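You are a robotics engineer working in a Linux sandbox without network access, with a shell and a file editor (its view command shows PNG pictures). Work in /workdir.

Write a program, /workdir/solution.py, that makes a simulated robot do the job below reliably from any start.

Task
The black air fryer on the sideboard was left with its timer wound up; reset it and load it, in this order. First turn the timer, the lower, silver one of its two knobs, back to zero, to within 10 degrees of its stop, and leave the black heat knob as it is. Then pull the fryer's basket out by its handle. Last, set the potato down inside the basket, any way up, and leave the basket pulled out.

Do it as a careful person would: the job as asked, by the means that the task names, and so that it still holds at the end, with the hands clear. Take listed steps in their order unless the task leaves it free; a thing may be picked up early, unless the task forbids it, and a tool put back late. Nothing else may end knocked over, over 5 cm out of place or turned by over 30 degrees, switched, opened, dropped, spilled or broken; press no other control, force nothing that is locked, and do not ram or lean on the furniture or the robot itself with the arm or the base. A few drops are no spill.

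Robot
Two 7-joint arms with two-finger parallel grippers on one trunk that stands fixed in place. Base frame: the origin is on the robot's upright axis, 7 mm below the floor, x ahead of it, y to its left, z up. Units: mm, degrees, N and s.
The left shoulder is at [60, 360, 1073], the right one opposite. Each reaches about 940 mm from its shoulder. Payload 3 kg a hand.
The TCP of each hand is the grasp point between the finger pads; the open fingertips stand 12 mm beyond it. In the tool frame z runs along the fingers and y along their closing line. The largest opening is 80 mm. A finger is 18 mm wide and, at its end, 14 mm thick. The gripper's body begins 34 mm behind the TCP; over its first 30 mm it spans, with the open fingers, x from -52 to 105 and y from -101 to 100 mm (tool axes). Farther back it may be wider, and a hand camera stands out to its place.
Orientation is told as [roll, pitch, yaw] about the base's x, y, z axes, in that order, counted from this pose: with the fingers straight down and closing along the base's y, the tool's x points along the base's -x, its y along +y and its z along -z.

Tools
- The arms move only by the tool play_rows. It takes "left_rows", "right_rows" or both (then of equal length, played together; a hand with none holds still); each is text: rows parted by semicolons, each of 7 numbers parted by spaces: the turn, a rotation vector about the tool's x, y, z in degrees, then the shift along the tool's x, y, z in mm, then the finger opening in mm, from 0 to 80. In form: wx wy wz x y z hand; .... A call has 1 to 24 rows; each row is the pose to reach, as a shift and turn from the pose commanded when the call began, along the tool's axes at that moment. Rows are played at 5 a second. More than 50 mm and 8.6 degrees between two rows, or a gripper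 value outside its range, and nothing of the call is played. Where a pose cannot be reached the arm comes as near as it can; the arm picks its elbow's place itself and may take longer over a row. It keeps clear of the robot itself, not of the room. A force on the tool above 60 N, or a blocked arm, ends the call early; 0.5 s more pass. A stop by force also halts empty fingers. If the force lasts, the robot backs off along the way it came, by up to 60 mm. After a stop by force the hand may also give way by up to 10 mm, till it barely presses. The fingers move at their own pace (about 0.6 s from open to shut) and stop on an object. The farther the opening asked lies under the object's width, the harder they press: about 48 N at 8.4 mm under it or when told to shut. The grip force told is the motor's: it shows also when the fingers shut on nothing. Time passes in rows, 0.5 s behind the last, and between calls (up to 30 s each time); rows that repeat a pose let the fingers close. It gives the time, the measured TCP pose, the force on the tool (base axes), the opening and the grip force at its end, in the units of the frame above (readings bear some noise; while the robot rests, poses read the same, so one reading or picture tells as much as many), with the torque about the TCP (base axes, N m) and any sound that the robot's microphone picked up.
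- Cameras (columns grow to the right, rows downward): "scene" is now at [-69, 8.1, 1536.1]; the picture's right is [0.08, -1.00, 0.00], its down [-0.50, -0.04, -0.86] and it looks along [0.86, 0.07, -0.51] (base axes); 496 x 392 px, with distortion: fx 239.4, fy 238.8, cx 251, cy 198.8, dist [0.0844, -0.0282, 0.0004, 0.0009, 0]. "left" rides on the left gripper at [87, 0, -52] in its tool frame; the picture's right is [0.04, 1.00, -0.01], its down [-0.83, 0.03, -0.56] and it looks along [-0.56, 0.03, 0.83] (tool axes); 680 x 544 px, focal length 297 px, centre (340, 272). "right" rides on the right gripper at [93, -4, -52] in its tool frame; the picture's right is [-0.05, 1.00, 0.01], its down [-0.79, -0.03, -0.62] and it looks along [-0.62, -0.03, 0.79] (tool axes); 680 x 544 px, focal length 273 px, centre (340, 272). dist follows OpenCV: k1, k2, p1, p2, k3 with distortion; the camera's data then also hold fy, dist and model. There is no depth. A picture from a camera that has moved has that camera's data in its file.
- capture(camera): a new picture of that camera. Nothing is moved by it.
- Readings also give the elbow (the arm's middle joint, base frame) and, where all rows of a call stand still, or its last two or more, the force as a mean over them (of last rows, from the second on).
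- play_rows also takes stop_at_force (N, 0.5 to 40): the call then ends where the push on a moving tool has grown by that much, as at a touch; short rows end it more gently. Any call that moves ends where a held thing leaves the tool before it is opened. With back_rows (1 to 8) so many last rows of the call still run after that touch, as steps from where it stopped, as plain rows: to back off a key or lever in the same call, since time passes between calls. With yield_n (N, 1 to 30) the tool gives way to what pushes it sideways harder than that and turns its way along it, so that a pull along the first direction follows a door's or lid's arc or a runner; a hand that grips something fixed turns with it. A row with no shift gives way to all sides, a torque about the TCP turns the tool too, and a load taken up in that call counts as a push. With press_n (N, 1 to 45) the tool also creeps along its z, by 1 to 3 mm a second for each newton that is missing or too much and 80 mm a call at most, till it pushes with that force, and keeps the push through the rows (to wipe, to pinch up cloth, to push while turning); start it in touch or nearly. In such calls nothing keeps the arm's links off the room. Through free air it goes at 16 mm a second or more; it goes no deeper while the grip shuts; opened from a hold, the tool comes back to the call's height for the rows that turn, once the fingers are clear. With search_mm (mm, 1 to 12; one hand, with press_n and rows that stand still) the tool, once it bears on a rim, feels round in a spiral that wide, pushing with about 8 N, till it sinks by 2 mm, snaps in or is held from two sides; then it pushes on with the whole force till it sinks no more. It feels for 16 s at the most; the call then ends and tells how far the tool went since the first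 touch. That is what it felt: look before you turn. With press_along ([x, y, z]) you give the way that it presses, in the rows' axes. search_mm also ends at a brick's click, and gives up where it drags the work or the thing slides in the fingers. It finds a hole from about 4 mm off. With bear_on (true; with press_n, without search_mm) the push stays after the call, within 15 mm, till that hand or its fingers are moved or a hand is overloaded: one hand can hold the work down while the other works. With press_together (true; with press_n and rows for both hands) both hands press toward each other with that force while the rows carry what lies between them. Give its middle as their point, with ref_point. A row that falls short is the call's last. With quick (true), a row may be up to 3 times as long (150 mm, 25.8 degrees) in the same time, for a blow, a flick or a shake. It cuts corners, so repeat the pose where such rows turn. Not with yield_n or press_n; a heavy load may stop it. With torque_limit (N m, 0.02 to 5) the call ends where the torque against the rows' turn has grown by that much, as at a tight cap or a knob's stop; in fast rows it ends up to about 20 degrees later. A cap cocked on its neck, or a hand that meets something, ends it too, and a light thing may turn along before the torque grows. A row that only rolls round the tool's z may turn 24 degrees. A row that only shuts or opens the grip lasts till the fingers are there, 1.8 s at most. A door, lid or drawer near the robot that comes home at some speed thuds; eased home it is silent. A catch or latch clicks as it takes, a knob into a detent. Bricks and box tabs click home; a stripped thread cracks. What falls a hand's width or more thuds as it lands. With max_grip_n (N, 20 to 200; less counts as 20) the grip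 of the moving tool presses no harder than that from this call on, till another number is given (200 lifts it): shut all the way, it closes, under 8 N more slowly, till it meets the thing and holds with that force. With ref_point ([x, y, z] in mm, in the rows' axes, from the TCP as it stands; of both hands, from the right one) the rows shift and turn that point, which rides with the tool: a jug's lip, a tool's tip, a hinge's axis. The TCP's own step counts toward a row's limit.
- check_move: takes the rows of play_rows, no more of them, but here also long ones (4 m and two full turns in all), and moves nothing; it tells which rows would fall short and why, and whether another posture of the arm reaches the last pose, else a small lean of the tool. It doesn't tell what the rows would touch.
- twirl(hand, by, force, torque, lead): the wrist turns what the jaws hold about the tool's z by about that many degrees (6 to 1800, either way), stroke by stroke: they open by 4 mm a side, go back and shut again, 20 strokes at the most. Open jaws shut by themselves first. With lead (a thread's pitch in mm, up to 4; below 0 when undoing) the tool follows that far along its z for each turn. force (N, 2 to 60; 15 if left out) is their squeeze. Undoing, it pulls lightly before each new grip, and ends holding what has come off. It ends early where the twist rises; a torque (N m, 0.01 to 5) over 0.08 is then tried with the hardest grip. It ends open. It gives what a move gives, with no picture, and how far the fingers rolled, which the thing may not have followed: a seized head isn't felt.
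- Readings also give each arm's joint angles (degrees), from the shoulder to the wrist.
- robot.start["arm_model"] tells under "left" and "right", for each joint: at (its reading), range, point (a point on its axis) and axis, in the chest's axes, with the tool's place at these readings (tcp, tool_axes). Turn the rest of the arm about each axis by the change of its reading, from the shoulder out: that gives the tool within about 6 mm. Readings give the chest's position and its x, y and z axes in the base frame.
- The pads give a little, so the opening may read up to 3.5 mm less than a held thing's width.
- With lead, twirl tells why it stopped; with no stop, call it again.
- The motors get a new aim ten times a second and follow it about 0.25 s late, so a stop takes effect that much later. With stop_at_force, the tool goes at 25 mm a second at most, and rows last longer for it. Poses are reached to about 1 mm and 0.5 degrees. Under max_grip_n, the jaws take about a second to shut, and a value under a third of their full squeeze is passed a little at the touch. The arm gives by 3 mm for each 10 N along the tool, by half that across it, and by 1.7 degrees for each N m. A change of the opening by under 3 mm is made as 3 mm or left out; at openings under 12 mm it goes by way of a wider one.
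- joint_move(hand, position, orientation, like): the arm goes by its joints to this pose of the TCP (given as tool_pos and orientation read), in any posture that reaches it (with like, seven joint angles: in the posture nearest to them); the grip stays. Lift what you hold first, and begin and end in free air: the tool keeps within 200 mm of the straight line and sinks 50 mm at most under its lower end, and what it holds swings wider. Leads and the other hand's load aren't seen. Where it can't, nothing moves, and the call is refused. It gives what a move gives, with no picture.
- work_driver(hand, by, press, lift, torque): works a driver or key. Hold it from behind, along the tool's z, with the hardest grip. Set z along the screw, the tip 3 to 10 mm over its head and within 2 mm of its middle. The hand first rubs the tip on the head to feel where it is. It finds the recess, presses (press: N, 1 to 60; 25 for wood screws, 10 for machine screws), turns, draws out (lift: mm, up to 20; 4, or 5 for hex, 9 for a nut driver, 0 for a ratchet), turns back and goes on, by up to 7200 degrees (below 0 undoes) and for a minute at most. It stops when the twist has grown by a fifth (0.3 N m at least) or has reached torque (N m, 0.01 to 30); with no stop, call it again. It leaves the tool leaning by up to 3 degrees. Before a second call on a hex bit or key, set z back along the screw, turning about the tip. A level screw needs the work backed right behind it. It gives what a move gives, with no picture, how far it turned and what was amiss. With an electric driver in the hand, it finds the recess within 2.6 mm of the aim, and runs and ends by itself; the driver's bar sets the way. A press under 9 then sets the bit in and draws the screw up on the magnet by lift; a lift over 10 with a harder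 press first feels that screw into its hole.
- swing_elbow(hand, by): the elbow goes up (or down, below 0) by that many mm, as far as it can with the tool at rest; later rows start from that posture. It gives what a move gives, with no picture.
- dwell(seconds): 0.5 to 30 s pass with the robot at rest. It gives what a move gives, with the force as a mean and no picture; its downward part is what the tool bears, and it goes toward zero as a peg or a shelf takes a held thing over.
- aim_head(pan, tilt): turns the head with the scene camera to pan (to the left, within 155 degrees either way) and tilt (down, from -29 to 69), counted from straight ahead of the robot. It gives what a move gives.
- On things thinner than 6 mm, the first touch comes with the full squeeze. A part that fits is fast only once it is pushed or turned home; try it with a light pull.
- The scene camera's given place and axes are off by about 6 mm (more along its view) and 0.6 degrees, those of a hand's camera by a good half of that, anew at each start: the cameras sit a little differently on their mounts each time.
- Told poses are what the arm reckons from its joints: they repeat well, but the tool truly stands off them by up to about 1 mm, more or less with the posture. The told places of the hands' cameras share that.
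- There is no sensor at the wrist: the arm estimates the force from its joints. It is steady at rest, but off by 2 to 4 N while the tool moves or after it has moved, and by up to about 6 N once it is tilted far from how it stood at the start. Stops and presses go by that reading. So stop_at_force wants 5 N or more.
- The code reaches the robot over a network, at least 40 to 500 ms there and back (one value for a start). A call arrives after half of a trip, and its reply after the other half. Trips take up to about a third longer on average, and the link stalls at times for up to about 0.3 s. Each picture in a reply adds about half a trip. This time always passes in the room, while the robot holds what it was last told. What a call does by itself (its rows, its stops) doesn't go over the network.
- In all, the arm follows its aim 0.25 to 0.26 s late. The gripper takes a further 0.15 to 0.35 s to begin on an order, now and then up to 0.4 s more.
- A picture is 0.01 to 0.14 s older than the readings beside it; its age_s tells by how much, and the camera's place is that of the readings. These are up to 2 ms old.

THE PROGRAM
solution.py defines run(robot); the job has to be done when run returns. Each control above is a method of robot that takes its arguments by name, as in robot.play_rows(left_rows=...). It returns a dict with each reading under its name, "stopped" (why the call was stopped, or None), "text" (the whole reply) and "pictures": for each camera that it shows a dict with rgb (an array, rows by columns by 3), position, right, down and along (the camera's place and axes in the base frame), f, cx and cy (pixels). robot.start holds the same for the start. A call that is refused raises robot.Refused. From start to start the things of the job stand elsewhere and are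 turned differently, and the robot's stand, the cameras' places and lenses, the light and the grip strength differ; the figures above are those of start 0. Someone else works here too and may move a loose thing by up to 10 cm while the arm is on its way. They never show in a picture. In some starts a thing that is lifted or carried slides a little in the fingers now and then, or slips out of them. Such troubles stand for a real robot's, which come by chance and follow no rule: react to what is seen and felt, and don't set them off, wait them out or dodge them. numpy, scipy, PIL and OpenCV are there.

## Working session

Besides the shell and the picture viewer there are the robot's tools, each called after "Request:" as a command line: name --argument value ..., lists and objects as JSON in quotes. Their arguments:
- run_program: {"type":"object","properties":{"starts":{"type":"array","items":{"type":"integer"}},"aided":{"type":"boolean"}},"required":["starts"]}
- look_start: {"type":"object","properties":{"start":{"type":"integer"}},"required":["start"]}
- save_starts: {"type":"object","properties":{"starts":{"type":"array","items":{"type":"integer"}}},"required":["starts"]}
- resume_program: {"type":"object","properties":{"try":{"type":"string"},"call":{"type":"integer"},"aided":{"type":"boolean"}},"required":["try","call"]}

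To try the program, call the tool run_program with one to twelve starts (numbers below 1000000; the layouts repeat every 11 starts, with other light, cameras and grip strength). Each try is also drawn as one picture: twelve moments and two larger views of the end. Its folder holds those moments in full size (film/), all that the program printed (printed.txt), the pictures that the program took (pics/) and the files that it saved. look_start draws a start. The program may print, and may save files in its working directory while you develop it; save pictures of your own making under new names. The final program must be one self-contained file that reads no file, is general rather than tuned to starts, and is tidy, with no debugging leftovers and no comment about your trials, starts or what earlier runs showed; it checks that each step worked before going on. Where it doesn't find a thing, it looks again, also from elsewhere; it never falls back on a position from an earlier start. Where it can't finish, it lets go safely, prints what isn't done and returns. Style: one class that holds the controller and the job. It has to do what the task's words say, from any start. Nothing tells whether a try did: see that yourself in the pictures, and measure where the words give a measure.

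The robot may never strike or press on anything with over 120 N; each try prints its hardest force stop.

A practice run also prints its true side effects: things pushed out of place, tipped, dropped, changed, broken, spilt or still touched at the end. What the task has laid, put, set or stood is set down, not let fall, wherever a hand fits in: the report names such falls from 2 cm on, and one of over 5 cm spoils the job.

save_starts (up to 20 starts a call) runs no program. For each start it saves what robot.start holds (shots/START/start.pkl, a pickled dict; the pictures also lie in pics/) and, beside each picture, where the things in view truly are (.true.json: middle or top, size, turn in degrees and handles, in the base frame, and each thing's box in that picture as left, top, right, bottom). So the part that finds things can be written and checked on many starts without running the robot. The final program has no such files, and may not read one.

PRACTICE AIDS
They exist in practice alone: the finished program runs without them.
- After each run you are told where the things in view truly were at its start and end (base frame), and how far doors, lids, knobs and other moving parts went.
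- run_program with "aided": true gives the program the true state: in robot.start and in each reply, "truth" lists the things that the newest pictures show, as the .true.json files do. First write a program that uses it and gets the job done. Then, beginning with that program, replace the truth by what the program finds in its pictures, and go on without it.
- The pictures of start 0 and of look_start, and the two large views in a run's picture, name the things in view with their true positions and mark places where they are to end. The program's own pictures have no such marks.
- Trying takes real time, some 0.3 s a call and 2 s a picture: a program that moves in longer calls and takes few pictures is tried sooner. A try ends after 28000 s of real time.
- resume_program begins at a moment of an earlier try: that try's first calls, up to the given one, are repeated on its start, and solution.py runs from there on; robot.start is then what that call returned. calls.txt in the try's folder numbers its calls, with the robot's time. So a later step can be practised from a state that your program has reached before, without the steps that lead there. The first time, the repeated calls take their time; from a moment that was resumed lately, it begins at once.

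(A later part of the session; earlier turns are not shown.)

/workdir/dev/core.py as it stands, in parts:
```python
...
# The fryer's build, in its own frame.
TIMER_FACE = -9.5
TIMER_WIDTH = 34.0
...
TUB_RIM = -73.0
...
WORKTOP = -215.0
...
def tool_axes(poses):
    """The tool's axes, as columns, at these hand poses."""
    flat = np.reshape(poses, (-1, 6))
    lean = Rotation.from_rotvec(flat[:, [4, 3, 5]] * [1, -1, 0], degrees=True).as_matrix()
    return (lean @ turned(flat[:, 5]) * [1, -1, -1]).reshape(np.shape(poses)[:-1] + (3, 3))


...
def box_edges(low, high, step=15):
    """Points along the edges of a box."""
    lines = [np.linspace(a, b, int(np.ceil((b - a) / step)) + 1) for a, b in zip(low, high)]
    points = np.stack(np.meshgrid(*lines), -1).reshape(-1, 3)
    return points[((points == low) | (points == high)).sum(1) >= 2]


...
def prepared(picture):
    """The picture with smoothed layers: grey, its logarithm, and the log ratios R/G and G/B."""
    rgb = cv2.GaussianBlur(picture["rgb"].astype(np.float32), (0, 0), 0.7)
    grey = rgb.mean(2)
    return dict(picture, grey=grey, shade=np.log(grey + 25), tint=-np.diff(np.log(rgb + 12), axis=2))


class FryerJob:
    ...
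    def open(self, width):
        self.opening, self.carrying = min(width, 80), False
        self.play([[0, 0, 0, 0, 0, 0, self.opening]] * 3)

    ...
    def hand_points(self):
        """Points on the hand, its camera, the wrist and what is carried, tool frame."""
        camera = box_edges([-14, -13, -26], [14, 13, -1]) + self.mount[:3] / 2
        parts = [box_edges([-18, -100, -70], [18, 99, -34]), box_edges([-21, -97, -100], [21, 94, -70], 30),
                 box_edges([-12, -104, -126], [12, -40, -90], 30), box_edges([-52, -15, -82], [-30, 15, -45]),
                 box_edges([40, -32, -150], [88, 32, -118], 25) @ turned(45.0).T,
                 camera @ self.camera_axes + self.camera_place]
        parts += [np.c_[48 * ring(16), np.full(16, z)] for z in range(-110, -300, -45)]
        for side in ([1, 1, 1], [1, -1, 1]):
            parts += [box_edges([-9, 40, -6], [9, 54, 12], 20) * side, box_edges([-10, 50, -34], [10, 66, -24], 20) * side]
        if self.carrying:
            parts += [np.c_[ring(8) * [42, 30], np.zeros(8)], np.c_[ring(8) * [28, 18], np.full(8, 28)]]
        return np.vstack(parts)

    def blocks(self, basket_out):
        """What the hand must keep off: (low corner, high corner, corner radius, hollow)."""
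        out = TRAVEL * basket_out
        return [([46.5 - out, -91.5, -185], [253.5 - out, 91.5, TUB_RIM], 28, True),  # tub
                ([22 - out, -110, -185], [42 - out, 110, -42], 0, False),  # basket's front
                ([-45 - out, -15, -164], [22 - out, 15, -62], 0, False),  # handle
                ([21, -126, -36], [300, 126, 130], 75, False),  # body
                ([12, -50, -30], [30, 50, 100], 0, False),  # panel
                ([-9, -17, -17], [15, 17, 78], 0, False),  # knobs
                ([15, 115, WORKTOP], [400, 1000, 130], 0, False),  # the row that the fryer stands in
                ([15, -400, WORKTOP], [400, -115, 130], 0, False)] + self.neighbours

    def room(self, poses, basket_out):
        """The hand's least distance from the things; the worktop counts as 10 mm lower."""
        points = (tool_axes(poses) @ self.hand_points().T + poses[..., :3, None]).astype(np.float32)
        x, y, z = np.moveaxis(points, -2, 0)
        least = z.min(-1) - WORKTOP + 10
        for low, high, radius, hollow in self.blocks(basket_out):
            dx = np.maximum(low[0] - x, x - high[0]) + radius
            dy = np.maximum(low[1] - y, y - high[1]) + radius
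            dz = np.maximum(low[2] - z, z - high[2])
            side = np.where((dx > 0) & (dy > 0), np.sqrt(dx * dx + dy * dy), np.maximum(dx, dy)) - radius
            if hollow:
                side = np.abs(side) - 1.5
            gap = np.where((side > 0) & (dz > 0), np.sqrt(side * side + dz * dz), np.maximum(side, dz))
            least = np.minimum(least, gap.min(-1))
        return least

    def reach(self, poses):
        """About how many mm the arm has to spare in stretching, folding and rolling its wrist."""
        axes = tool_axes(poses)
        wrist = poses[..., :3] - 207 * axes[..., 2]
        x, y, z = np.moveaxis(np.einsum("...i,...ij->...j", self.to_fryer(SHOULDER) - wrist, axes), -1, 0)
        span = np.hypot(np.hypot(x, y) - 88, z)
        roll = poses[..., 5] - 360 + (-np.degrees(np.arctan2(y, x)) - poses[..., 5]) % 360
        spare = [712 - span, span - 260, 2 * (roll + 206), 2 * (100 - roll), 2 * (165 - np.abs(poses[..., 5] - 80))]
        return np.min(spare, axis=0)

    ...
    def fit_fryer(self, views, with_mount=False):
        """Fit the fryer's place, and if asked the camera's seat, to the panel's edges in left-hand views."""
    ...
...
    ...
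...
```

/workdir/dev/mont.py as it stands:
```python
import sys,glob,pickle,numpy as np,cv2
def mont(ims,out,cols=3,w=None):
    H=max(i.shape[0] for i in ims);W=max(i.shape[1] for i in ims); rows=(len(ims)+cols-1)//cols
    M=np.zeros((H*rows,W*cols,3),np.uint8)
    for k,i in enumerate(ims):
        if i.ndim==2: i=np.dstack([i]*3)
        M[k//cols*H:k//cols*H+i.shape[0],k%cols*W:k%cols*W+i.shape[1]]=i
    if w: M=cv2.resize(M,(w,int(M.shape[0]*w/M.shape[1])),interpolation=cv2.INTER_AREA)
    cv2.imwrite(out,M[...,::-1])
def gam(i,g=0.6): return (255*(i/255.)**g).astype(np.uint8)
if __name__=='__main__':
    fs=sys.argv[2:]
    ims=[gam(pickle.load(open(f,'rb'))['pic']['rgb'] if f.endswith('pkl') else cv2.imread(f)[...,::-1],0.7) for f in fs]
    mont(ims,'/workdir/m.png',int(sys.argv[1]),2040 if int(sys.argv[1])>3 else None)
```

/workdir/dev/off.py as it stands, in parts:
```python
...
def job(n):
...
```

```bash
            found = [measured(view, values, span) for view in views]
            weights = 1 / np.hypot(1, 3 * misses(values) / span)
            values = least_squares(residuals, values, loss="soft_l1").x
        errors = np.abs(misses(values))
        if np.mean((errors > 0) & (errors < 1.2)) < 0.6:
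            raise RuntimeError("the fryer's panel is not seen where it should be")
        self.fryer = values[:4]
        if with_mount:
            self.mount = values[4:]

    def recheck_fryer(self):
        """Look whether the fryer has shifted, and follow it if so."""
        self.go(PANEL_VIEW)
        before = self.fryer
        self.fit_fryer([self.capture("left")])
        if np.abs(self.fryer - before).max() < 1.2:
            self.fryer = before

    def read_timer(self):
        """The angle of the timer's red mark, clockwise from its zero at the top."""
        picture = self.look()
        angles = np.radians(np.arange(-45.0, 315.0))
        ways = np.column_stack([0 * angles, -np.sin(angles), np.cos(angles)])
        face = ways[:, None] * np.linspace(7, 13, 7)[:, None] + [TIMER_FACE, 0, 0]
        tint = np.nan_to_num(sample(picture["tint"], project(picture, self.to_base(face))))
        self.white = np.median(tint, axis=(0, 1))
        red = ndimage.gaussian_filter1d(tint[..., 0].mean(1) - self.white[0], 5, mode="wrap")
        if red.max() < 0.08:
            raise RuntimeError("the timer's mark is not to be seen")
        return np.degrees(angles[red.argmax()])

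    def from_above(self, picture, layer, xs, ys):
        """A layer of the picture as it maps onto the level of the potato's middle."""
        points = np.stack(np.meshgrid(xs, ys, [WORKTOP + POTATO_MIDDLE], indexing="ij"), -1)[:, :, 0]
        return sample(picture[layer], project(picture, self.to_base(points)))

    def survey_worktop(self):
        """Follow the far edge of the light cloth along the worktop, up to where something covers it."""
        self.go(WORKTOP_VIEWS[0])
        xs, ys = np.arange(0.0, -220, -2), np.arange(120.0, 560, 2)
        shade = self.from_above(self.look(), "shade", xs, ys)
        light = shade > np.mean(np.nanpercentile(shade, [10, 80]))
        light = ndimage.binary_opening(ndimage.median_filter(light, 9), np.ones((8, 1)))
        edge = np.where(light.any(0), xs[light.argmax(0)], xs[-1])
        slope = np.median((edge[40:] - edge[:-40]) / 80)
        line = slope * ys + np.median(edge - slope * ys)
        covered = ndimage.binary_opening(edge < line - 25, np.ones(12))
        covered &= np.cumsum(~covered[::-1])[::-1] < 10
        end = float(ys[covered.argmax()] if covered.any() else ys[-1])
        front = float(np.median(edge[covered][:20]) if covered.any() else xs[-1])
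        self.neighbours = [([front - 3, end - 2, WORKTOP], [400, 1000, 130], 0, False),
                           ([front - 45, end + 50, WORKTOP], [400, 1000, 300], 0, False),
                           ([-400, -600, WORKTOP], [400, -220, 900], 0, False)]
        middle = (110 + end) / 2
        self.free_spot = np.array([np.interp(middle, ys, line) - 60, middle])

    def spot_potato(self, picture):
        """The outline of the best tan patch of a potato's size in the picture, or None."""
        xs, ys = np.arange(-260.0, 120), np.arange(-220.0, 720)
        tint = self.from_above(picture, "tint", xs, ys) - self.white
        red, yellow = tint[..., 0], tint[..., 1]
        tan = cv2.GaussianBlur(np.minimum(yellow + red / 2, 4 * red + 0.1), (0, 0), 1.0)
        seen = np.isfinite(tan)
        tan = np.nan_to_num(tan)
        cores = ndimage.minimum_filter(tan, 17)
        disc = cv2.getStructuringElement(cv2.MORPH_ELLIPSE, (13, 13))
        for _ in range(6):
            seed = np.unravel_index(cores.argmax(), cores.shape)
            if cores[seed] < 0.2:
                break
            for share in (0.7, 0.85):
                patches = cv2.morphologyEx((tan > share * cores[seed]).astype(np.uint8), cv2.MORPH_OPEN, disc)
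                labels = cv2.connectedComponents(patches)[1]
                patch = (labels == labels[seed]).astype(np.uint8)
                border = cv2.dilate(patch, disc) > patch
                contour = cv2.findContours(patch, cv2.RETR_EXTERNAL, cv2.CHAIN_APPROX_NONE)[0][0]
                solid = patch.sum() > 0.85 * cv2.contourArea(cv2.convexHull(contour))
                stands_out = np.median(tan[border & seen]) < cores[seed] - 0.08 if (border & seen).any() else False
                if 1200 < patch.sum() < 8000 and max(cv2.minAreaRect(contour)[1]) < 140 and solid and stands_out:
                    outline = contour[:, 0, ::-1] + [xs[0], ys[0]]
                    return ndimage.gaussian_filter1d(outline, 2, axis=0, mode="wrap")
            cores[patch > 0] = 0
        return None

    def plan_view(self, target):
        """A pose with the camera as nearly straight over a place as room and reach allow."""
        usual = np.array([target[0] - 65, target[1], 10, 20, 0, 0])

        def score(poses):
            camera = poses[:, :3] + tool_axes(poses) @ self.camera_place
            off = np.linalg.norm(camera[:, :2] - target, axis=1)
            return np.minimum(self.ease(poses), 22) - off / 8 - (((poses - usual)[:, 2:] / [30, 8, 8, 20]) ** 2).sum(1)

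        return search(score, usual, np.diag([15.0, 15, 20, 4, 4, 10]) ** 2, 8, 64)[0]

    def find_potato(self):
        """The potato's outline as seen from straight above."""
        if self.opening < 80:
            self.open(80)
        for view in [None] + 2 * WORKTOP_VIEWS:
            if view is not None:
                self.travel(view)
            outline = self.spot_potato(self.look())
            for _ in range(4):
                if outline is None:
                    break
                target = outline.mean(0)
                self.travel(self.plan_view(target))
                outline = self.spot_potato(self.look())
                if outline is not None and np.linalg.norm(outline.mean(0) - target) < 25:
                    return outline
        raise RuntimeError("the potato is not to be seen on the worktop")


def run(robot):
    FryerJob(robot).run()
EOF
cat > dev/tail.py <<'EOF'


import pickle, time, traceback
np.set_printoptions(precision=1, suppress=True, linewidth=200)
class Dbg(FryerJob):
    n = 0; k = 0
    def log(s, *a): print(*a, file=s.f, flush=True)
    def call(s, control, **kw):
        r = super().call(control, **kw); s.k += 1
        if control == 'capture':
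            s.n += 1
            pickle.dump(dict(pic=r['pictures'][kw['camera']], fryer=s.fryer, mount=s.mount, white=s.white, st={k: v for k, v in s.state.items() if k != 'pictures'}), open(f'c{s.n:02d}.pkl', 'wb'))
            s.log(f'  #{s.k} capture c{s.n:02d}')
        else:
            o = {k: v for k, v in kw.items() if 'rows' not in k and control == 'play_rows'}
            s.log(f'  #{s.k} {control[:5]} t{r["t"]:.0f}', s.pose(), 'F', np.array(r['left_contact_force']) @ turned(s.fryer[3]), 'w', r['left_gripper_width'], 'q', np.array(r['left_joint angles']).round().astype(int), o or '', (r['stopped'] or '')[:110], [k for k in r if 'reach' in k or 'sound' in k] or '')
        return r
def wrap(name):
    def f(s, *a, **k):
        t = time.time(); short = lambda v: (('outline', v.mean(0), np.array(cv2.minAreaRect(v.astype(np.float32))[1])) if isinstance(v, np.ndarray) and v.ndim == 2 and v.shape[1] == 2 else v)
        if name in ACT: s.log('>>', name)
        try: r = getattr(FryerJob, name)(s, *a, **k)
        except Exception as e: s.log('!!', name, repr(e)); raise
        x = ''
        if name == 'fit_fryer': x = (s.fryer, s.mount)
        if name == 'survey_worktop': x = (s.neighbours[0], s.free_spot)
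        if name == 'plan_entry': x = s.room(r, True), s.reach(r)
        if name == 'plan_grasp' and r[0] is not None: x = k, s.room(r[0], **k), s.reach(r[0])
        s.log('<<', name, str(short(r[[0, -1]] if name == 'plan_entry' else r)).replace('\n', ''), x, f'{time.time() - t:.1f}s'); return r
    setattr(Dbg, name, f)
ACT = 'find_fryer zero_timer slide_basket pick set_aside set_in_basket withdraw'.split()
for n in ACT + 'spot_fryer fit_fryer read_timer survey_worktop spot_potato plan_grasp plan_entry plan_route'.split(): wrap(n)
def run(robot):
    j = Dbg(robot); j.f = open('log.txt', 'w'); j.run()
EOF
cat > dev/off.py <<'EOF'
import sys,glob,pickle,time; sys.path[:0]=['/workdir','/workdir/dev']
from core import *; from tr import *; from mont import mont,gam
np.set_printoptions(precision=1,suppress=True,linewidth=170)
class Fake:
    Refused=KeyError
    def __init__(s,n): s.start=start(n)
def job(n):
    j=FryerJob(Fake(n)); t=truth(n)['air fryer timer']; j.fryer=np.r_[t['centre'],np.degrees(np.arctan2(t['axis'][1],t['axis'][0]))]; return j
def pk(run): return [pickle.load(open(f,'rb')) for f in sorted(glob.glob(f'/workdir/runs/{run}/c*.pkl'))]
EOF
cat > dev/o1.py <<'EOF'
from off import *
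for n in range(11,22):
    j=job(n); P=[prepared(d['pic']) for d in pk(f'008_start{n}')]; t=j.fryer.copy(); j.fryer=t+[8,-6,5,3]
    j.fit_fryer(P[1:2]); j.fit_fryer(P[1:5],True)
    j.go=lambda *a,**k:None
    def use(i): j.capture=lambda c:P[i]
    use(5); a=j.read_timer(); use(6); b=j.read_timer(); use(8); j.survey_worktop()
    print(n,j.fryer-t,a,b,j.white*100,j.neighbours[0][0],j.free_spot)
    O=[j.spot_potato(remounted(p,j.mount)) for p in P[8:]]; print('  ',[(o.mean(0),np.array(cv2.minAreaRect(o.astype(np.float32))[1])) for o in O])
    t0=time.time()
    for out in (True,False):
        g,s=j.plan_grasp(O[1],out); print('   grasp',out,g,s,g is not None and (j.room(g,out),j.reach(g).round()))
    t1=time.time(); j.basket_out=j.carrying=True; p=j.plan_entry(); print('   entry',p[0],p[-1],j.room(p,True),j.reach(p).min().round(),round(t1-t0,1),round(time.time()-t1,1))
EOF
python3 dev/o1.py 2>&1 | sed 's/array//g; s/np.float..//g'
```

```text
11 [-1.  -0.4  0.8  0.1] 111.0 104.0 [-1.2  5.3] [-119.0, 454.0, -215.0] [-113.  283.]
   [(([-82.1, 266. ]), ([87. , 55.1])), (([-84.9, 264.2]), ([66.6, 55.4])), (([-84.3, 264.5]), ([68.9, 56. ]))]
   grasp True [ -85.3  264.6 -194.     0.     0.   225. ] True ((16.885773), (17.0))
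   grasp False [ -85.3  264.6 -194.     0.     0.   225. ] True ((16.885773), (17.0))
   entry [-68.8   4.6 -21.3  26.8  -9.4 -38.2] [ -15.7   -5.1 -162.    38.   -10.6  -51.8] [20.6 18.4 16.1 13.6 10.7  8.5  6.6  4.3  4.4  5.2  5.1  5.3  5.1  3.8  4.1] -0.0 0.6 0.6
12 [ 0.1 -0.1  0.7  0.6] 112.0 103.0 [0.2 2.2] [-118.0, 444.0, -215.0] [-112.7  278. ]
   [(([-115.9,  399.5]), ([60.6, 61.2])), (([-116.1,  399.8]), ([65.5, 49.1]))]
   grasp True [-115.1  400.2 -191.7   -6.3   30.1  115. ] False ((6.218155), (50.0))
   grasp False [-115.1  400.2 -191.7   -6.3   30.1  115. ] False ((6.218155), (50.0))
   entry [-74.5 -13.2 -11.8  18.   -2.5 -36.7] [ -13.7  -11.7 -162.    34.9  -16.8  -54. ] [22.8 20.1 17.8 16.1 13.5 11.4 10.   7.4  5.8  4.6  6.   5.7  7.3  5.7  6. ] 50.0 0.6 0.6
13 [-0.  -0.1 -0.4  0.2] 113.0 107.0 [ 1.2 -4.4] [-118.0, 444.0, -215.0] [-113.9  278. ]
   [(([-75.6,  87.7]), ([58.1, 82.4])), (([-79.3,  89.3]), ([60.1, 65.3])), (([-79.5,  89. ]), ([56.8, 70.6]))]
   grasp True None False False
   grasp False [ -79.1   89.4 -191.7   21.1  -22.5  -60. ] False ((11.757752), (50.0))
   entry [-68.8 -12.5 -17.3  21.6   1.3 -39.1] [ -13.3  -12.9 -162.    35.1  -14.9  -52. ] [18.6 16.2 14.4 12.5  9.5  7.7  6.7  4.4  2.9  3.9  2.1  2.7  6.5  7.3  7.3] 20.0 0.6 0.6
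14 [-0.1 -0.6  0.3  0.4] 115.0 109.0 [0.9 4.8] [-117.0, 444.0, -215.0] [-113.1  278. ]
   [(([-74.7,  30.4]), ([58.4, 97.8])), (([-77.8,  33.5]), ([60.9, 73.1])), (([-77.5,  33.1]), ([62.4, 72.7]))]
   grasp True None False False
   grasp False [ -77.4   34.  -194.    21.2  -21.2  135. ] False ((14.834096), (88.0))
   entry [-73.2 -14.5 -12.6  20.8  -2.  -37.4] [ -13.2  -12.8 -162.    35.2  -15.2  -52.3] [21.1 18.4 16.4 14.8 11.7  9.7  8.7  6.7  4.7  3.7  4.6  3.9  6.6  7.2  7.2] 17.0 0.3 0.6
15 [ 0.4 -0.4  0.3  0.1] 112.0 107.0 [-7.5 -1.4] [-126.0, 462.0, -215.0] [-114.5  287. ]
   [(([-113.2,  191.4]), ([66. , 77.5])), (([-115.4,  191.5]), ([62.4, 71.9])), (([-114.8,  191.8]), ([63.3, 72.7]))]
   grasp True [-114.5  191.7 -194.    -1.7    9.8  100. ] True ((17.619476), (76.0))
   grasp False [-114.5  191.7 -194.    -1.7    9.8  100. ] True ((17.619476), (76.0))
   entry [-73.9   7.6 -17.4  25.8  -9.1 -35.4] [ -14.   -10.9 -162.    34.8  -17.7  -55. ] [17.8 17.  16.6 15.6 13.4 11.5  9.4  9.6  4.1  5.4  6.   6.1  7.2  5.7  5.3] 13.0 0.3 0.6
16 [-0.4  0.2  0.8  0.1] 112.0 105.00000000000001 [10.5  1.5] [-119.0, 444.0, -215.0] [-112.8  278. ]
   [(([-81.1, 138.5]), ([54.7, 66.8])), (([-84.1, 141.5]), ([65.7, 53.4])), (([-84.5, 141.8]), ([65.4, 54.6]))]
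   grasp True [ -82.2  141.6 -185.4   15.7  -18.7   95. ] False ((10.1921215), (61.0))
   grasp False [ -84.1  141.6 -194.     0.     0.   190. ] True ((19.0), (101.0))
   entry [-75.9  -4.8 -12.6  18.6  -6.9 -41.2] [ -13.4  -12.5 -162.    35.1  -15.5  -52.7] [23.2 20.4 18.1 13.9 11.4  9.9  8.1  6.2  5.1  4.2  5.5  5.2  7.9  7.   6.9] 65.0 0.7 0.7
17 [0.2 0.  0.3 0.3] 111.0 98.0 [-1.6 -0.3] [-119.0, 444.0, -215.0] [-114.2  278. ]
   [(([-91.7, 168.1]), ([60. , 63.9])), (([-91.4, 168. ]), ([52.3, 68.5])), (([-91.1, 169. ]), ([55.7, 66.3]))]
   grasp True [ -92.1  167.6 -194.    20.   -34.6  -60. ] False ((15.57596), (50.0))
   grasp False [ -91.5  168.  -194.     5.7   -8.2  -55. ] True ((17.619476), (60.0))
   entry [-69.2  -7.3 -21.3  19.9  -3.6 -39.7] [ -13.   -14.7 -158.9   35.6  -17.1  -52.2] [19.5 17.3 15.  12.7 11.5  9.7  7.2  6.6  4.4  5.8  3.9  7.4  7.2  6.9] 13.0 0.6 0.6
18 [-0.2 -0.3  0.7  0.4] 113.0 101.0 [ 0.6 13. ] [-120.0, 444.0, -215.0] [-113.5  278. ]
   [(([-109.5,  174. ]), ([62.8, 73.4])), (([-112.5,  174.7]), ([58.8, 71.6])), (([-113.2,  174. ]), ([60.1, 72.4]))]
   grasp True [-111.5  174.7 -194.     0.     0.    90. ] True ((19.0), (63.0))
   grasp False [-111.5  174.7 -194.     0.    10.    90. ] True ((17.619476), (67.0))
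   entry [-71.7 -14.3 -12.5  21.8   1.  -37. ] [ -13.9  -12.6 -162.    34.5  -15.4  -52.3] [22.4 18.4 16.6 15.4 12.4 10.4  8.3  5.2  5.3  4.1  5.4  4.1  7.5  6.7  6.9] 31.0 0.5 0.7
19 [-0.2 -1.7  0.  -0.4] 111.0 100.0 [-2.5  0.3] [-120.0, 444.0, -215.0] [-115.9  278. ]
   [(([-108.2,  155.1]), ([48.2, 64.1])), (([-108.7,  158. ]), ([62.6, 50. ])), (([-108.8,  157.9]), ([62.9, 50. ]))]
   grasp True [-106.1  158.3 -194.     0.9  -10.    95. ] False ((17.619476), (64.0))
   grasp False [-108.8  158.  -194.     9.8   -1.7  -10. ] True ((17.619476), (31.0))
   entry [-71.3  -8.8 -13.7  20.8  -0.9 -39.5] [ -13.4  -12.3 -162.    34.9  -16.   -52.9] [20.9 18.1 15.8 13.3 11.3  9.8  7.2  6.2  3.5  4.1  5.   3.7  7.2  6.4  6.5] 38.0 0.6 0.7
20 [-0.6 -0.6  1.6  0.2] 113.0 108.0 [-0.1  6.5] [-118.0, 444.0, -215.0] [-112.5  278. ]
   [(([-103. ,  309.3]), ([63. , 64.6])), (([-103.5,  309.1]), ([52.4, 65.6])), (([-104.1,  309.4]), ([54.1, 64.4]))]
   grasp True [-103.2  309.6 -194.     8.2   -5.7  -35. ] True ((17.619476), (100.0))
   grasp False [-103.2  309.6 -194.     8.2   -5.7  -35. ] True ((17.619476), (100.0))
   entry [-73.2  -4.3 -13.6  20.8  -5.7 -41.8] [ -13.2  -12.9 -162.    35.3  -14.9  -52.1] [23.1 20.  16.  11.6 10.   8.3  6.1  5.7  3.2  4.3  5.6  4.5  8.   7.7  7.4] 25.0 0.5 0.6
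21 [-1.  -1.3  0.5 -0. ] 113.0 102.0 [2.  0.5] [-123.0, 446.0, -215.0] [-116.7  279. ]
   [(([-74. , 344.4]), ([68.6, 50.9])), (([-77.7, 345.5]), ([60.9, 50.3]))]
   grasp True [ -77.2  344.9 -194.     0.     0.   220. ] True ((13.792742), (50.0))
   grasp False [ -77.2  344.9 -194.     0.     0.   220. ] True ((13.792742), (50.0))
   entry [-68.5  -9.3 -17.1  21.6   3.4 -40.7] [ -13.3  -12.7 -162.    35.2  -15.3  -52.3] [18.6 15.9 12.7 10.   8.5  7.1  7.2  4.   2.2  3.6  1.5  2.7  6.   7.1  7.1] 13.0 0.5 0.6
```

```bash
cd /workdir && python3 - <<'EOF'
import re
s=open('dev/core.py').read()
a=s.index('    def room(self'); b=s.index('    def reach(self')
s=s[:a]+'''    def gaps(self, poses, basket_out):
        """How far each point of the hand is from the things; the worktop counts as 10 mm lower."""
        points = (tool_axes(poses) @ self.hand_points().T + poses[..., :3, None]).astype(np.float32)
        x, y, z = np.moveaxis(points, -2, 0)
        gaps = z - WORKTOP + 10
        for low, high, radius, hollow in self.blocks(basket_out):
            dx = np.maximum(low[0] - x, x - high[0]) + radius
            dy = np.maximum(low[1] - y, y - high[1]) + radius
            dz = np.maximum(low[2] - z, z - high[2])
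            side = np.where((dx > 0) & (dy > 0), np.sqrt(dx * dx + dy * dy), np.maximum(dx, dy)) - radius
            if hollow:
                side = np.abs(side) - 1.5
            corner = (side > 0) & (dz > 0)
            gaps = np.minimum(gaps, np.where(corner, np.sqrt(side * side + dz * dz), np.maximum(side, dz)))
        return gaps

    def room(self, poses, basket_out):
        return self.gaps(poses, basket_out).min(-1)

'''+s[b:]
s=s.replace('''        light = shade > np.mean(np.nanpercentile(shade, [10, 80]))
        light = ndimage.binary_opening(ndimage.median_filter(light, 9), np.ones((8, 1)))
''','''        light = ndimage.grey_closing(np.nan_to_num(shade), 7) > np.nanpercentile(shade, [10, 80]) @ [0.55, 0.45]
        light = ndimage.binary_opening(light, np.ones((10, 1)))
''').replace('for share in (0.7, 0.85)','for share in (0.65, 0.82)')
open('dev/core.py','w').write(s)
EOF
cat > dev/o2.py <<'EOF'
from off import *; import core
from scipy.optimize import minimize
def opt(j,path,want=0.12):
    def cost(p):
        g=j.gaps(p,True).astype(float)
        return np.log(np.exp(-g/1.5).sum(-1))*1.5, j.reach(p)
    def each(p):
        c,r=cost(p); return np.exp(np.minimum(c,8)/3)*10+(np.minimum(r,0)/4)**2
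    def f(v):
        p=path.copy(); p[:,[0,1,3,4,5]]=v.reshape(-1,5)
        c=each(p+0.05*np.vstack([np.zeros(6),np.eye(6)])[:,None]); g=((c[1:]-c[0])/0.05).T
        d=np.diff(p,axis=0); w=0.004; g[1:]+=2*w*d; g[:-1]-=2*w*d
        return c[0].sum()+w*(d*d).sum(),g[:,[0,1,3,4,5]].ravel()
    r=minimize(f,path[:,[0,1,3,4,5]].ravel(),jac=True,method='L-BFGS-B',options=dict(maxiter=80))
    p=path.copy(); p[:,[0,1,3,4,5]]=r.x.reshape(-1,5); return p
for n in range(11,22):
    j=job(n); D=pk(f'008_start{n}'); P=[prepared(d['pic']) for d in D]; j.fit_fryer(P[1:5],True)
    j.go=lambda *a,**k:None
    def use(i): j.capture=lambda c:P[i]
    A=[]
    for core.TIMER_FACE in(-8.5,-7.5,-6.5):
        use(5); a=j.read_timer(); use(6); A+=[a,j.read_timer()]
    use(8); j.survey_worktop(); print(n,np.array(A),D[6]['T']['air fryer timer']['now'],j.neighbours[0][0],j.free_spot,j.camera_place)
    j.basket_out=j.carrying=True
    for end in ([-13,-12,-162,35,-16,-52],[-20,-10,-157,30,-14,-51],[-35,-9,-152,18,-9,-49]):
        t=time.time(); p=opt(j,np.linspace([-80,0,-20,20,-8,-42],end,22)); r=j.room(p,True)
        print('    ',p[0],p[-1],r.min().round(1),p[r.argmin(),2].round(),r[-1].round(1),j.room((p[1:]+p[:-1])/2,True).min().round(1),j.reach(p).min().round(),round(time.time()-t,1))
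EOF
python3 dev/o2.py 2>&1 | sed 's/array//g; s/np.float..//g'
```

```text
11 [117. 116. 122. 127. 127. 139.] 115.6 [-119.0, 460.0, -215.0] [-111.9  286. ] [ 86.2   2.4 -47.8]
     [-79.5  -0.1 -20.   20.1  -8.1 -42.1] [ -15.9   -9.9 -162.    35.3  -14.4  -52.7] 1.5 -128.0 4.4 0.1 -3.0 0.4
     [-78.7  -0.2 -20.   20.2  -8.1 -42.2] [ -13.3   -9.7 -157.    37.2  -14.5  -54.1] 3.6 -131.0 5.3 1.1 -4.0 0.3
     [-79.5  -0.1 -20.   20.   -8.  -42.1] [ -13.7  -10.2 -152.    38.1  -12.8  -52.2] 1.5 -139.0 5.5 0.1 -3.0 0.7
12 [117. 114. 121. 124. 126. 134.] 115.9 [-121.0, 452.0, -215.0] [-111.4  282. ] [ 88.4   3.7 -49.1]
     [-79.6  -0.1 -20.   20.1  -8.  -42.1] [ -14.   -11.4 -162.    34.5  -15.3  -52.4] 1.5 -135.0 5.7 0.2 60.0 0.5
     [-70.2  -1.9 -20.   20.2 -12.1 -41.2] [ -13.2  -12.9 -157.    35.6  -16.4  -52.6] 5.0 -118.0 5.4 3.2 47.0 0.4
     [-72.7  -3.4 -20.   18.  -10.9 -43. ] [ -33.7  -12.3 -152.    16.5  -14.7  -49.6] 5.1 -152.0 5.1 3.6 45.0 0.4
13 [118. 117. 123. 128. 128. 139.] 115.6 [-123.0, 456.0, -215.0] [-113.2  284. ] [ 96.4  -2.8 -52.2]
     [-79.3  -0.2 -20.   20.3  -8.1 -42.2] [ -13.9  -10.9 -162.    34.6  -13.1  -52.2] 1.5 -135.0 6.6 -0.5 34.0 1.2
     [-78.3  -0.4 -20.   20.8  -8.2 -42.7] [ -13.2   -8.9 -157.    35.8  -11.3  -52. ] 3.1 -124.0 6.5 0.1 33.0 0.5
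     [-76.8  -1.4 -20.   21.4  -8.8 -45.1] [ -42.7  -10.7 -152.    12.6  -12.3  -49.3] 3.6 -121.0 7.0 0.1 9.0 0.4
14 [120. 118. 125. 128. 130. 139.] 115.5 [-121.0, 450.0, -215.0] [-112.2  281. ] [ 92.6  -0.4 -51.6]
     [-79.6  -0.1 -20.   20.1  -8.  -42.1] [ -13.8  -11.4 -162.    34.5  -13.7  -52.3] 1.5 -135.0 6.5 0.4 27.0 1.5
     [-76.8  -0.6 -20.   20.7  -8.5 -42.8] [ -11.2  -10.3 -157.    37.   -13.   -52.7] 3.7 -111.0 6.6 0.8 27.0 0.6
     [-75.5  -1.7 -20.   19.8  -9.4 -44.5] [ -41.8  -11.6 -152.    12.9  -13.   -49.4] 4.1 -121.0 6.5 1.4 7.0 0.4
15 [117. 117. 122. 127. 127. 138.] 116.0 [-127.0, 470.0, -215.0] [-113.7  291. ] [ 86.3   6.6 -47. ]
     [-79.8  -0.  -20.   20.   -8.  -42. ] [ -13.6  -11.3 -162.    34.6  -15.9  -52.6] 1.5 -135.0 4.3 0.9 15.0 0.6
     [-79.8  -0.  -20.   20.   -8.  -42. ] [ -19.   -11.8 -157.    29.4  -14.8  -51. ] 1.5 -131.0 5.6 0.5 9.0 0.3
     [-72.5  -2.8 -20.   17.7 -10.4 -42.4] [ -31.   -13.5 -152.    18.8  -15.7  -49.9] 5.3 -152.0 5.3 3.7 1.0 0.4
16 [116. 115. 121. 124. 126. 134.] 115.7 [-121.0, 450.0, -215.0] [-111.7  281. ] [ 88.3   3.3 -49. ]
     [-79.8  -0.  -20.   20.   -8.  -42. ] [ -13.5  -12.  -162.    34.7  -14.6  -52.5] 1.5 -128.0 6.4 0.7 65.0 1.2
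     [-79.6  -0.1 -20.   20.1  -8.  -42.1] [ -19.1  -11.  -157.    29.5  -12.7  -50.6] 1.5 -131.0 6.3 0.3 67.0 0.2
     [-74.5  -2.6 -20.   18.9 -11.6 -43.6] [ -40.5  -12.7 -152.    13.5  -14.2  -49.9] 5.5 -127.0 5.9 3.5 55.0 0.3
17 [116. 108. 121. 118. 126. 128.] 115.7 [-123.0, 450.0, -215.0] [-113.2  281. ] [ 95.1   6.1 -49.9]
     [-79.8  -0.  -20.   20.   -8.  -42. ] [ -13.5  -11.5 -162.    34.7  -15.9  -52.4] 1.5 -128.0 3.9 0.7 24.0 0.3
     [-76.1  -0.7 -20.   20.3  -8.8 -42.6] [ -12.7  -14.1 -157.    35.9  -16.1  -52.8] 4.4 -111.0 6.8 1.5 21.0 0.5
     [-74.8  -2.1 -20.   18.3  -9.7 -44.2] [ -38.8  -18.4 -152.    14.4  -17.6  -51.3] 4.4 -121.0 5.9 2.6 9.0 0.4
18 [118. 112. 123. 123. 128. 134.] 115.8 [-123.0, 452.0, -215.0] [-112.7  282. ] [ 88.8  -0.2 -48.2]
     [-79.9  -0.  -20.   20.   -8.  -42. ] [ -13.5  -12.1 -162.    34.7  -14.8  -52.4] 1.5 -128.0 6.6 0.7 49.0 0.6
     [-76.3  -0.7 -20.   20.6  -8.6 -42.7] [ -12.4  -11.2 -157.    36.3  -13.9  -52.5] 4.0 -111.0 6.3 1.3 44.0 0.5
     [-75.5  -2.7 -20.   18.6 -10.9 -44.6] [ -39.   -12.5 -152.    14.1  -14.1  -49.7] 4.0 -121.0 6.3 2.1 31.0 0.4
19 [116. 111. 121. 122. 127. 133.] 115.0 [-123.0, 448.0, -215.0] [-114.4  280. ] [ 93.    0.1 -47.3]
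     [-79.6  -0.1 -20.   20.1  -8.  -42.1] [ -14.   -11.6 -162.    34.5  -14.7  -52.2] 1.5 -128.0 6.1 0.3 52.0 0.4
     [-79.3  -0.1 -20.   20.2  -8.1 -42.1] [ -19.1  -11.3 -157.    29.7  -13.3  -50.6] 1.6 -131.0 5.9 -0.1 48.0 0.3
     [-75.7  -2.8 -20.   18.5 -10.1 -45. ] [ -38.5  -12.2 -152.    14.3  -14.3  -49.9] 3.4 -121.0 5.6 1.7 33.0 0.4
20 [118. 118. 123. 129. 128. 140.] 115.9 [-121.0, 452.0, -215.0] [-111.4  282. ] [ 86.1  -0.7 -48.5]
     [-79.5  -0.1 -20.   20.1  -8.1 -42.1] [ -14.2  -11.8 -162.    34.3  -14.   -52.1] 1.5 -135.0 6.3 0.4 37.0 0.3
     [-75.7  -0.8 -20.   20.3  -9.  -42.5] [ -10.7   -9.8 -157.    37.2  -12.2  -52.5] 3.7 -111.0 7.7 2.0 31.0 0.6
     [-75.5  -1.9 -20.   19.7 -11.5 -43. ] [ -39.9  -12.9 -152.    13.7  -14.1  -49.7] 4.1 -121.0 6.6 2.2 17.0 0.4
21 [118. 113. 124. 124. 129. 135.] 115.2 [-123.0, 448.0, -215.0] [-113.5  280. ] [ 91.7  -3.4 -48.1]
     [-79.3  -0.2 -20.   20.4  -8.1 -42.3] [ -14.   -10.5 -162.    34.6  -13.   -52.2] 1.5 -135.0 6.0 -0.8 34.0 0.5
     [-79.5  -0.1 -20.   20.3  -8.1 -42.2] [ -19.7   -8.9 -157.    28.8  -10.4  -50.2] 1.5 -131.0 6.0 -0.7 28.0 0.3
     [-78.1  -0.8 -20.   22.   -8.5 -44.2] [ -42.6  -11.  -152.    12.7  -12.4  -49.1] 2.9 -121.0 6.3 -1.8 10.0 0.4
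```

```bash
cd /workdir && python3 - <<'EOF'
s=open('dev/core.py').read()
s=s.replace('TIMER_FACE = -9.5','TIMER_FACE = -8.6')
s=s.replace('([46.5 - out, -91.5, -185], [253.5 - out, 91.5, TUB_RIM], 28, True)','([48 - out, -90, -185], [252 - out, 90, TUB_RIM], 27, True)')
s=s.replace('side = np.abs(side) - 1.5','side = np.abs(side - 5) - 5')
s=s.replace('''box_edges([-18, -100, -70], [18, 99, -34]), box_edges([-21, -97, -100], [21, 94, -70], 30),''','''box_edges([-18, -100, -70], [18, 99, -34], 9), box_edges([-21, -97, -100], [21, 94, -70], 11),''')
s=s.replace('box_edges([-52, -15, -82], [-30, 15, -45])','box_edges([-52, -15, -82], [-30, 15, -45], 11)')
s=s.replace("[0.55, 0.45]","[0.65, 0.35]")
open('dev/core.py','w').write(s)
EOF
cat > dev/o3.py <<'EOF'
from off import *; import core
from scipy.optimize import minimize
def opt(j,path):
    def each(p):
        g=j.gaps(p,True).astype(float); c=np.log(np.exp(-g).sum(-1))
        return np.logaddexp(0,(c+6)/2)**2+(np.minimum(j.reach(p),0)/4)**2
    K=6; B=np.array([np.interp(np.linspace(0,K-1,len(path)),np.arange(K),e) for e in np.eye(K)]).T; free=np.array([1,1,0,1,1,1.])
    def f(v):
        p=path+B@v.reshape(K,6)
        c=each(p+0.05*np.vstack([np.zeros(6),np.eye(6)])[:,None]); g=((c[1:]-c[0])/0.05).T
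        d=np.diff(p,axis=0); w=0.004; g[1:]+=2*w*d; g[:-1]-=2*w*d
        return c[0].sum()+w*(d*d).sum(),(B.T@g*free).ravel()
    r=minimize(f,np.zeros(K*6),jac=True,method='L-BFGS-B',options=dict(maxiter=60))
    return (path+B@r.x.reshape(K,6))[::(len(path)-1)//(K-1)]
for n in (11,12,13,17,21):
    j=job(n); print(n,j.camera_place)
    j.basket_out=j.carrying=True
    for end in ([-40,-9,-160,15,-9,-49],[-35,-9,-154,18,-9,-49],[-25,-10,-148,25,-12,-51],[-15,-10,-142,33,-14,-51]):
        t=time.time(); p=opt(j,np.linspace([-80,0,-20,20,-8,-42],end,21)); q=np.vstack([np.linspace(a,b,20) for a,b in zip(p,p[1:])]); r=j.room(q,True)
        print('    ',p[0],p[-1],r.min().round(1),q[r.argmin(),2].round(),r[-1].round(1),j.reach(q).min().round(),round(time.time()-t,1))
EOF
python3 dev/o3.py 2>&1 | sed 's/array//g; s/np.float..//g'
```

```text
11 [ 86.2   2.4 -47.8]
     [-75.6  -1.1 -20.   19.8 -10.1 -40. ] [ -12.1    0.  -160.    38.1  -10.3  -58.6] 1.6 -120.0 5.0 -2.0 0.4
     [-76.   -0.8 -20.   19.8  -9.7 -40.6] [ -12.1   -6.4 -154.    39.9   -9.6  -52.2] 1.4 -109.0 6.5 -2.0 0.4
     [-66.6  -2.8 -20.   20.9 -12.6 -38.6] [ -11.2   -4.5 -148.    41.6   -7.   -50.5] 1.6 -106.0 6.9 -2.0 0.3
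     [-73.7  -0.9 -20.   20.3  -9.3 -41.1] [  -8.1   -4.2 -142.    44.    -6.6  -49.5] 1.6 -102.0 8.1 -1.0 0.5
12 [ 88.4   3.7 -49.1]
     [-73.6  -2.7 -20.   17.4  -7.8 -41.3] [ -26.2  -14.4 -160.    22.   -14.7  -50. ] 3.1 -157.0 3.2 58.0 0.4
     [-73.3  -2.  -20.   17.9  -8.3 -41.3] [ -32.5  -11.7 -154.    19.3  -12.2  -48.8] 4.1 -150.0 4.2 58.0 0.7
     [-70.3  -4.1 -20.   18.4  -8.8 -40.8] [ -16.2   -8.2 -148.    31.7   -9.7  -49.1] 2.9 -137.0 5.6 59.0 0.4
     [-68.8  -3.4 -20.   20.7  -9.5 -40.2] [  -6.2   -4.4 -142.    42.9   -6.4  -48.5] 2.5 -125.0 8.0 57.0 0.3
13 [ 96.4  -2.8 -52.2]
     [-75.5  -2.6 -20.   19.   -7.7 -42.4] [ -36.6   -6.4 -160.    16.1   -7.3  -45.5] 0.2 -136.0 2.7 11.0 0.3
     [-75.6  -2.4 -20.   18.9  -7.8 -42.5] [ -44.4   -6.7 -154.    11.8   -7.2  -44.8] 0.2 -131.0 2.9 5.0 0.4
     [-74.8  -2.9 -20.   19.   -8.2 -42.7] [  -6.7   -9.3 -148.    40.6  -11.4  -51.9] 0.5 -130.0 8.3 29.0 0.3
     [-74.4  -1.9 -20.   20.2  -7.7 -42.4] [  -9.2   -8.2 -142.    43.   -11.9  -51.9] 0.6 -102.0 8.4 30.0 0.3
17 [ 95.1   6.1 -49.9]
     [-76.6  -0.8 -20.   18.6  -8.3 -41.5] [ -23.7  -11.9 -160.    23.8  -15.4  -51. ] -0.1 -159.0 0.0 7.0 0.6
     [-73.6  -1.8 -20.   18.   -8.2 -41.4] [ -22.7  -13.3 -154.    25.7  -14.4  -50.4] 2.9 -143.0 3.9 8.0 0.6
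     [-71.   -2.4 -20.   18.4  -8.6 -41.3] [ -16.    -9.6 -148.    31.7  -10.5  -49.7] 2.5 -137.0 6.7 16.0 0.5
     [-70.7  -2.3 -20.   19.8  -8.4 -41.4] [  -7.6   -6.3 -142.    43.2   -8.9  -50.5] 3.2 -109.0 8.7 20.0 0.6
21 [ 91.7  -3.4 -48.1]
     [-76.3  -3.2 -20.   18.5  -7.8 -42.9] [ -30.5   -7.8 -160.    19.8   -8.   -47. ] 0.2 -129.0 4.8 13.0 0.3
     [-77.3  -1.6 -20.   19.2  -7.9 -42.7] [ -50.3   -8.4 -154.     8.    -9.   -47.6] -0.3 -137.0 4.1 3.0 0.4
     [-76.   -3.  -20.   19.6  -8.3 -43. ] [  -6.6   -8.7 -148.    40.9  -10.9  -51.7] 0.5 -130.0 8.4 37.0 0.3
     [-76.3  -1.1 -20.   20.5  -8.4 -42.1] [  -7.3   -5.3 -142.    43.9   -9.   -50.8] 0.6 -107.0 8.2 30.0 0.6
```

```bash
cd /workdir && cat > dev/o4.py <<'EOF'
from off import *; import core
src=open('/workdir/dev/o3.py').read(); exec(src[src.index('from scipy'):src.index('for n in')])
names='tub front handle body panel knobs rowL rowR'.split()
def why(j,p,lim=5.5):
    B=j.blocks(True); H=j.hand_points(); out=[]
    for n,b in zip(names,B):
        j.blocks=lambda o,b=b:[b]; g=j.gaps(p,True); del j.blocks
        while g.min()<lim:
            i=g.argmin(); out.append(f'{n} {g[i]:.1f} h{H[i].round().astype(int)} w{(tool_axes(p)@H[i]+p[:3]).round().astype(int)}'); g[np.linalg.norm(H-H[i],axis=1)<40]=99
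    return out
if __name__=='__main__':
  for n,end in ((13,[-35,-9,-154,18,-9,-49]),(11,[-35,-9,-154,18,-9,-49])):
    j=job(n); j.basket_out=j.carrying=True
    p=opt(j,np.linspace([-80,0,-20,20,-8,-42],end,21)); q=np.vstack([np.linspace(a,b,3)[1:] for a,b in zip(p,p[1:])])
    for x in q: print(x,*why(j,x),sep=' | ')
EOF
python3 dev/o4.py; tail -14 runs/007*/printed.txt | cut -c1-120; ls runs/006*; python3 dev/mont.py 3 $(ls runs/006*/c*.pkl | head -6)
```

```text
[-70.6  -6.8 -33.4  18.3  -7.8 -41.9]
[-65.6 -11.2 -46.8  17.8  -7.8 -41.3]
[-62.3 -18.7 -60.2  19.7 -11.7 -39.2]
[-58.9 -26.1 -73.6  21.7 -15.6 -37.2]
[-52.3 -28.6 -87.   20.4 -23.3 -42.7]
[ -45.7  -31.  -100.4   19.2  -30.9  -48.2] | front 4.7 h[-18  99 -70] w[-153  -48  -44]
[ -49.2  -20.5 -113.8   14.9  -20.2  -48.7] | tub 4.5 h[ 18  99 -34] w[-122  -86  -72] | tub 4.5 h[-18  99 -52] w[-148  -55  -71] | front 4.8 h[-21  94 -90] w[-156  -37  -38] | body 3.6 h[122 -16 -67] w[ 20 -69  -2] | body 4.5 h[ 21 -97 -80] w[ 17  56 -36]
[ -52.7   -9.9 -127.2   10.7   -9.6  -49.3] | tub 2.0 h[-18  99 -61] w[-150  -51  -76] | front 4.4 h[ -21   94 -100] w[-155  -39  -39] | body 2.2 h[122 -16 -67] w[ 24 -78 -32] | body 3.8 h[ 21 -97 -90] w[ 17  53 -32] | panel 3.4 h[ 21 -97 -90] w[ 17  53 -32]
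[ -48.5   -8.3 -140.6   11.3   -8.4  -47.1] | tub 4.0 h[108  11 -45] w[  6 -86 -72] | body 4.8 h[  21  -97 -100] w[ 16  58 -34] | body 5.3 h[111 -16 -74] w[ 21 -66 -41]
[ -44.4   -6.7 -154.    11.8   -7.2  -44.8] | tub 2.9 h[115  11 -55] w[ 15 -87 -74] | tub 3.1 h[-21 -97 -80] w[ -7  87 -76] | tub 4.5 h[ 18  99 -34] w[-108  -85 -122]
[-71.7  -2.4 -33.4  20.  -11.4 -39. ]
[-67.4  -4.  -46.8  20.2 -13.2 -37.5]
[-62.2  -9.3 -60.2  21.6 -17.5 -37.7]
[-57.  -14.6 -73.6  23.  -21.8 -38. ]
[-51.  -19.7 -87.   21.6 -26.1 -42.3]
[ -45.1  -24.8 -100.4   20.2  -30.4  -46.6] | front 5.5 h[-21  94 -80] w[-154  -35  -39] | panel 5.4 h[111 -10 -63] w[  7 -49  15]
[ -31.5  -16.5 -113.8   27.7  -21.5  -46.8] | tub 4.8 h[ 18  99 -34] w[-107  -85  -85] | front 3.3 h[ -21   94 -100] w[-155  -34  -52] | body 5.4 h[ 21 -97 -70] w[ 17  63 -36]
[ -18.    -8.3 -127.2   35.3  -12.7  -46.9] | body 5.5 h[  18 -100  -61] w[ 20  64 -41]
[ -15.    -7.4 -140.6   37.6  -11.2  -49.6]
[ -12.1   -6.4 -154.    39.9   -9.6  -52.2]
200.0 [685.0, -8.0, 946.0]
 [ -45.    -9.  -151.6] F [ 0.  -1.5  0.2] [   8.   52.   27.   71.  -21.   48. -189.]  []
-l [ -44.2  -21.2 -152.9] F [-1.   1.3  0.8] [  10.   54.   27.   68.  -21.   48. -189.] stopped in row 16 (left hand): 
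200.0 [685.0, -8.0, 946.0]
 [ -46.6  -10.2 -150.6] F [-0.3 -0.7  0. ] [   9.   52.   27.   71.  -22.   48. -188.]  []
-a [ -54.1   -9.9 -151.9] F [-0.8 -1.1  0.1] [   9.   51.   27.   73.  -22.   47. -187.] stopped in row 11 (left hand): 
200.0 [685.0, -8.0, 946.0]
 [ -46.1  -10.  -152. ] F [-0.1 -0.9  0. ] [   8.   52.   27.   71.  -22.   47. -189.]  []
down [ -45.1  -10.  -167.2] F [ 0.3 -1.3  0.9] [   9.   54.   27.   71.  -22.   46. -189.] stopped in row 21 (left hand)
199.7 [686.0, -8.0, 946.0]
 [ -45.3  -10.1 -152.8] F [ 0.4 -1.5 -0.8] [   9.   52.   27.   70.  -22.   48. -188.]  []
+a [ -27.   -10.  -151.8] F [ 0.5 -0.8  0.5] [  10.   56.   27.   64.  -22.   50. -190.] stopped in row 20 (left hand): 
199.7 [686.0, -8.0, 946.0]
 [ -46.5  -10.7 -151.7] F [-0.6 -1.3  0.4] [   9.   52.   28.   71.  -22.   48. -189.]  []
c01_right.pkl
c02_right.pkl
c03_right.pkl
c04_right.pkl
c05_right.pkl
c06_right.pkl
c07_right.pkl
c08_right.pkl
c09_right.pkl
c10_left.pkl
c11_right.pkl
c12_left.pkl
calls.txt
film
film.png
pics
printed.txt
solution.py
```

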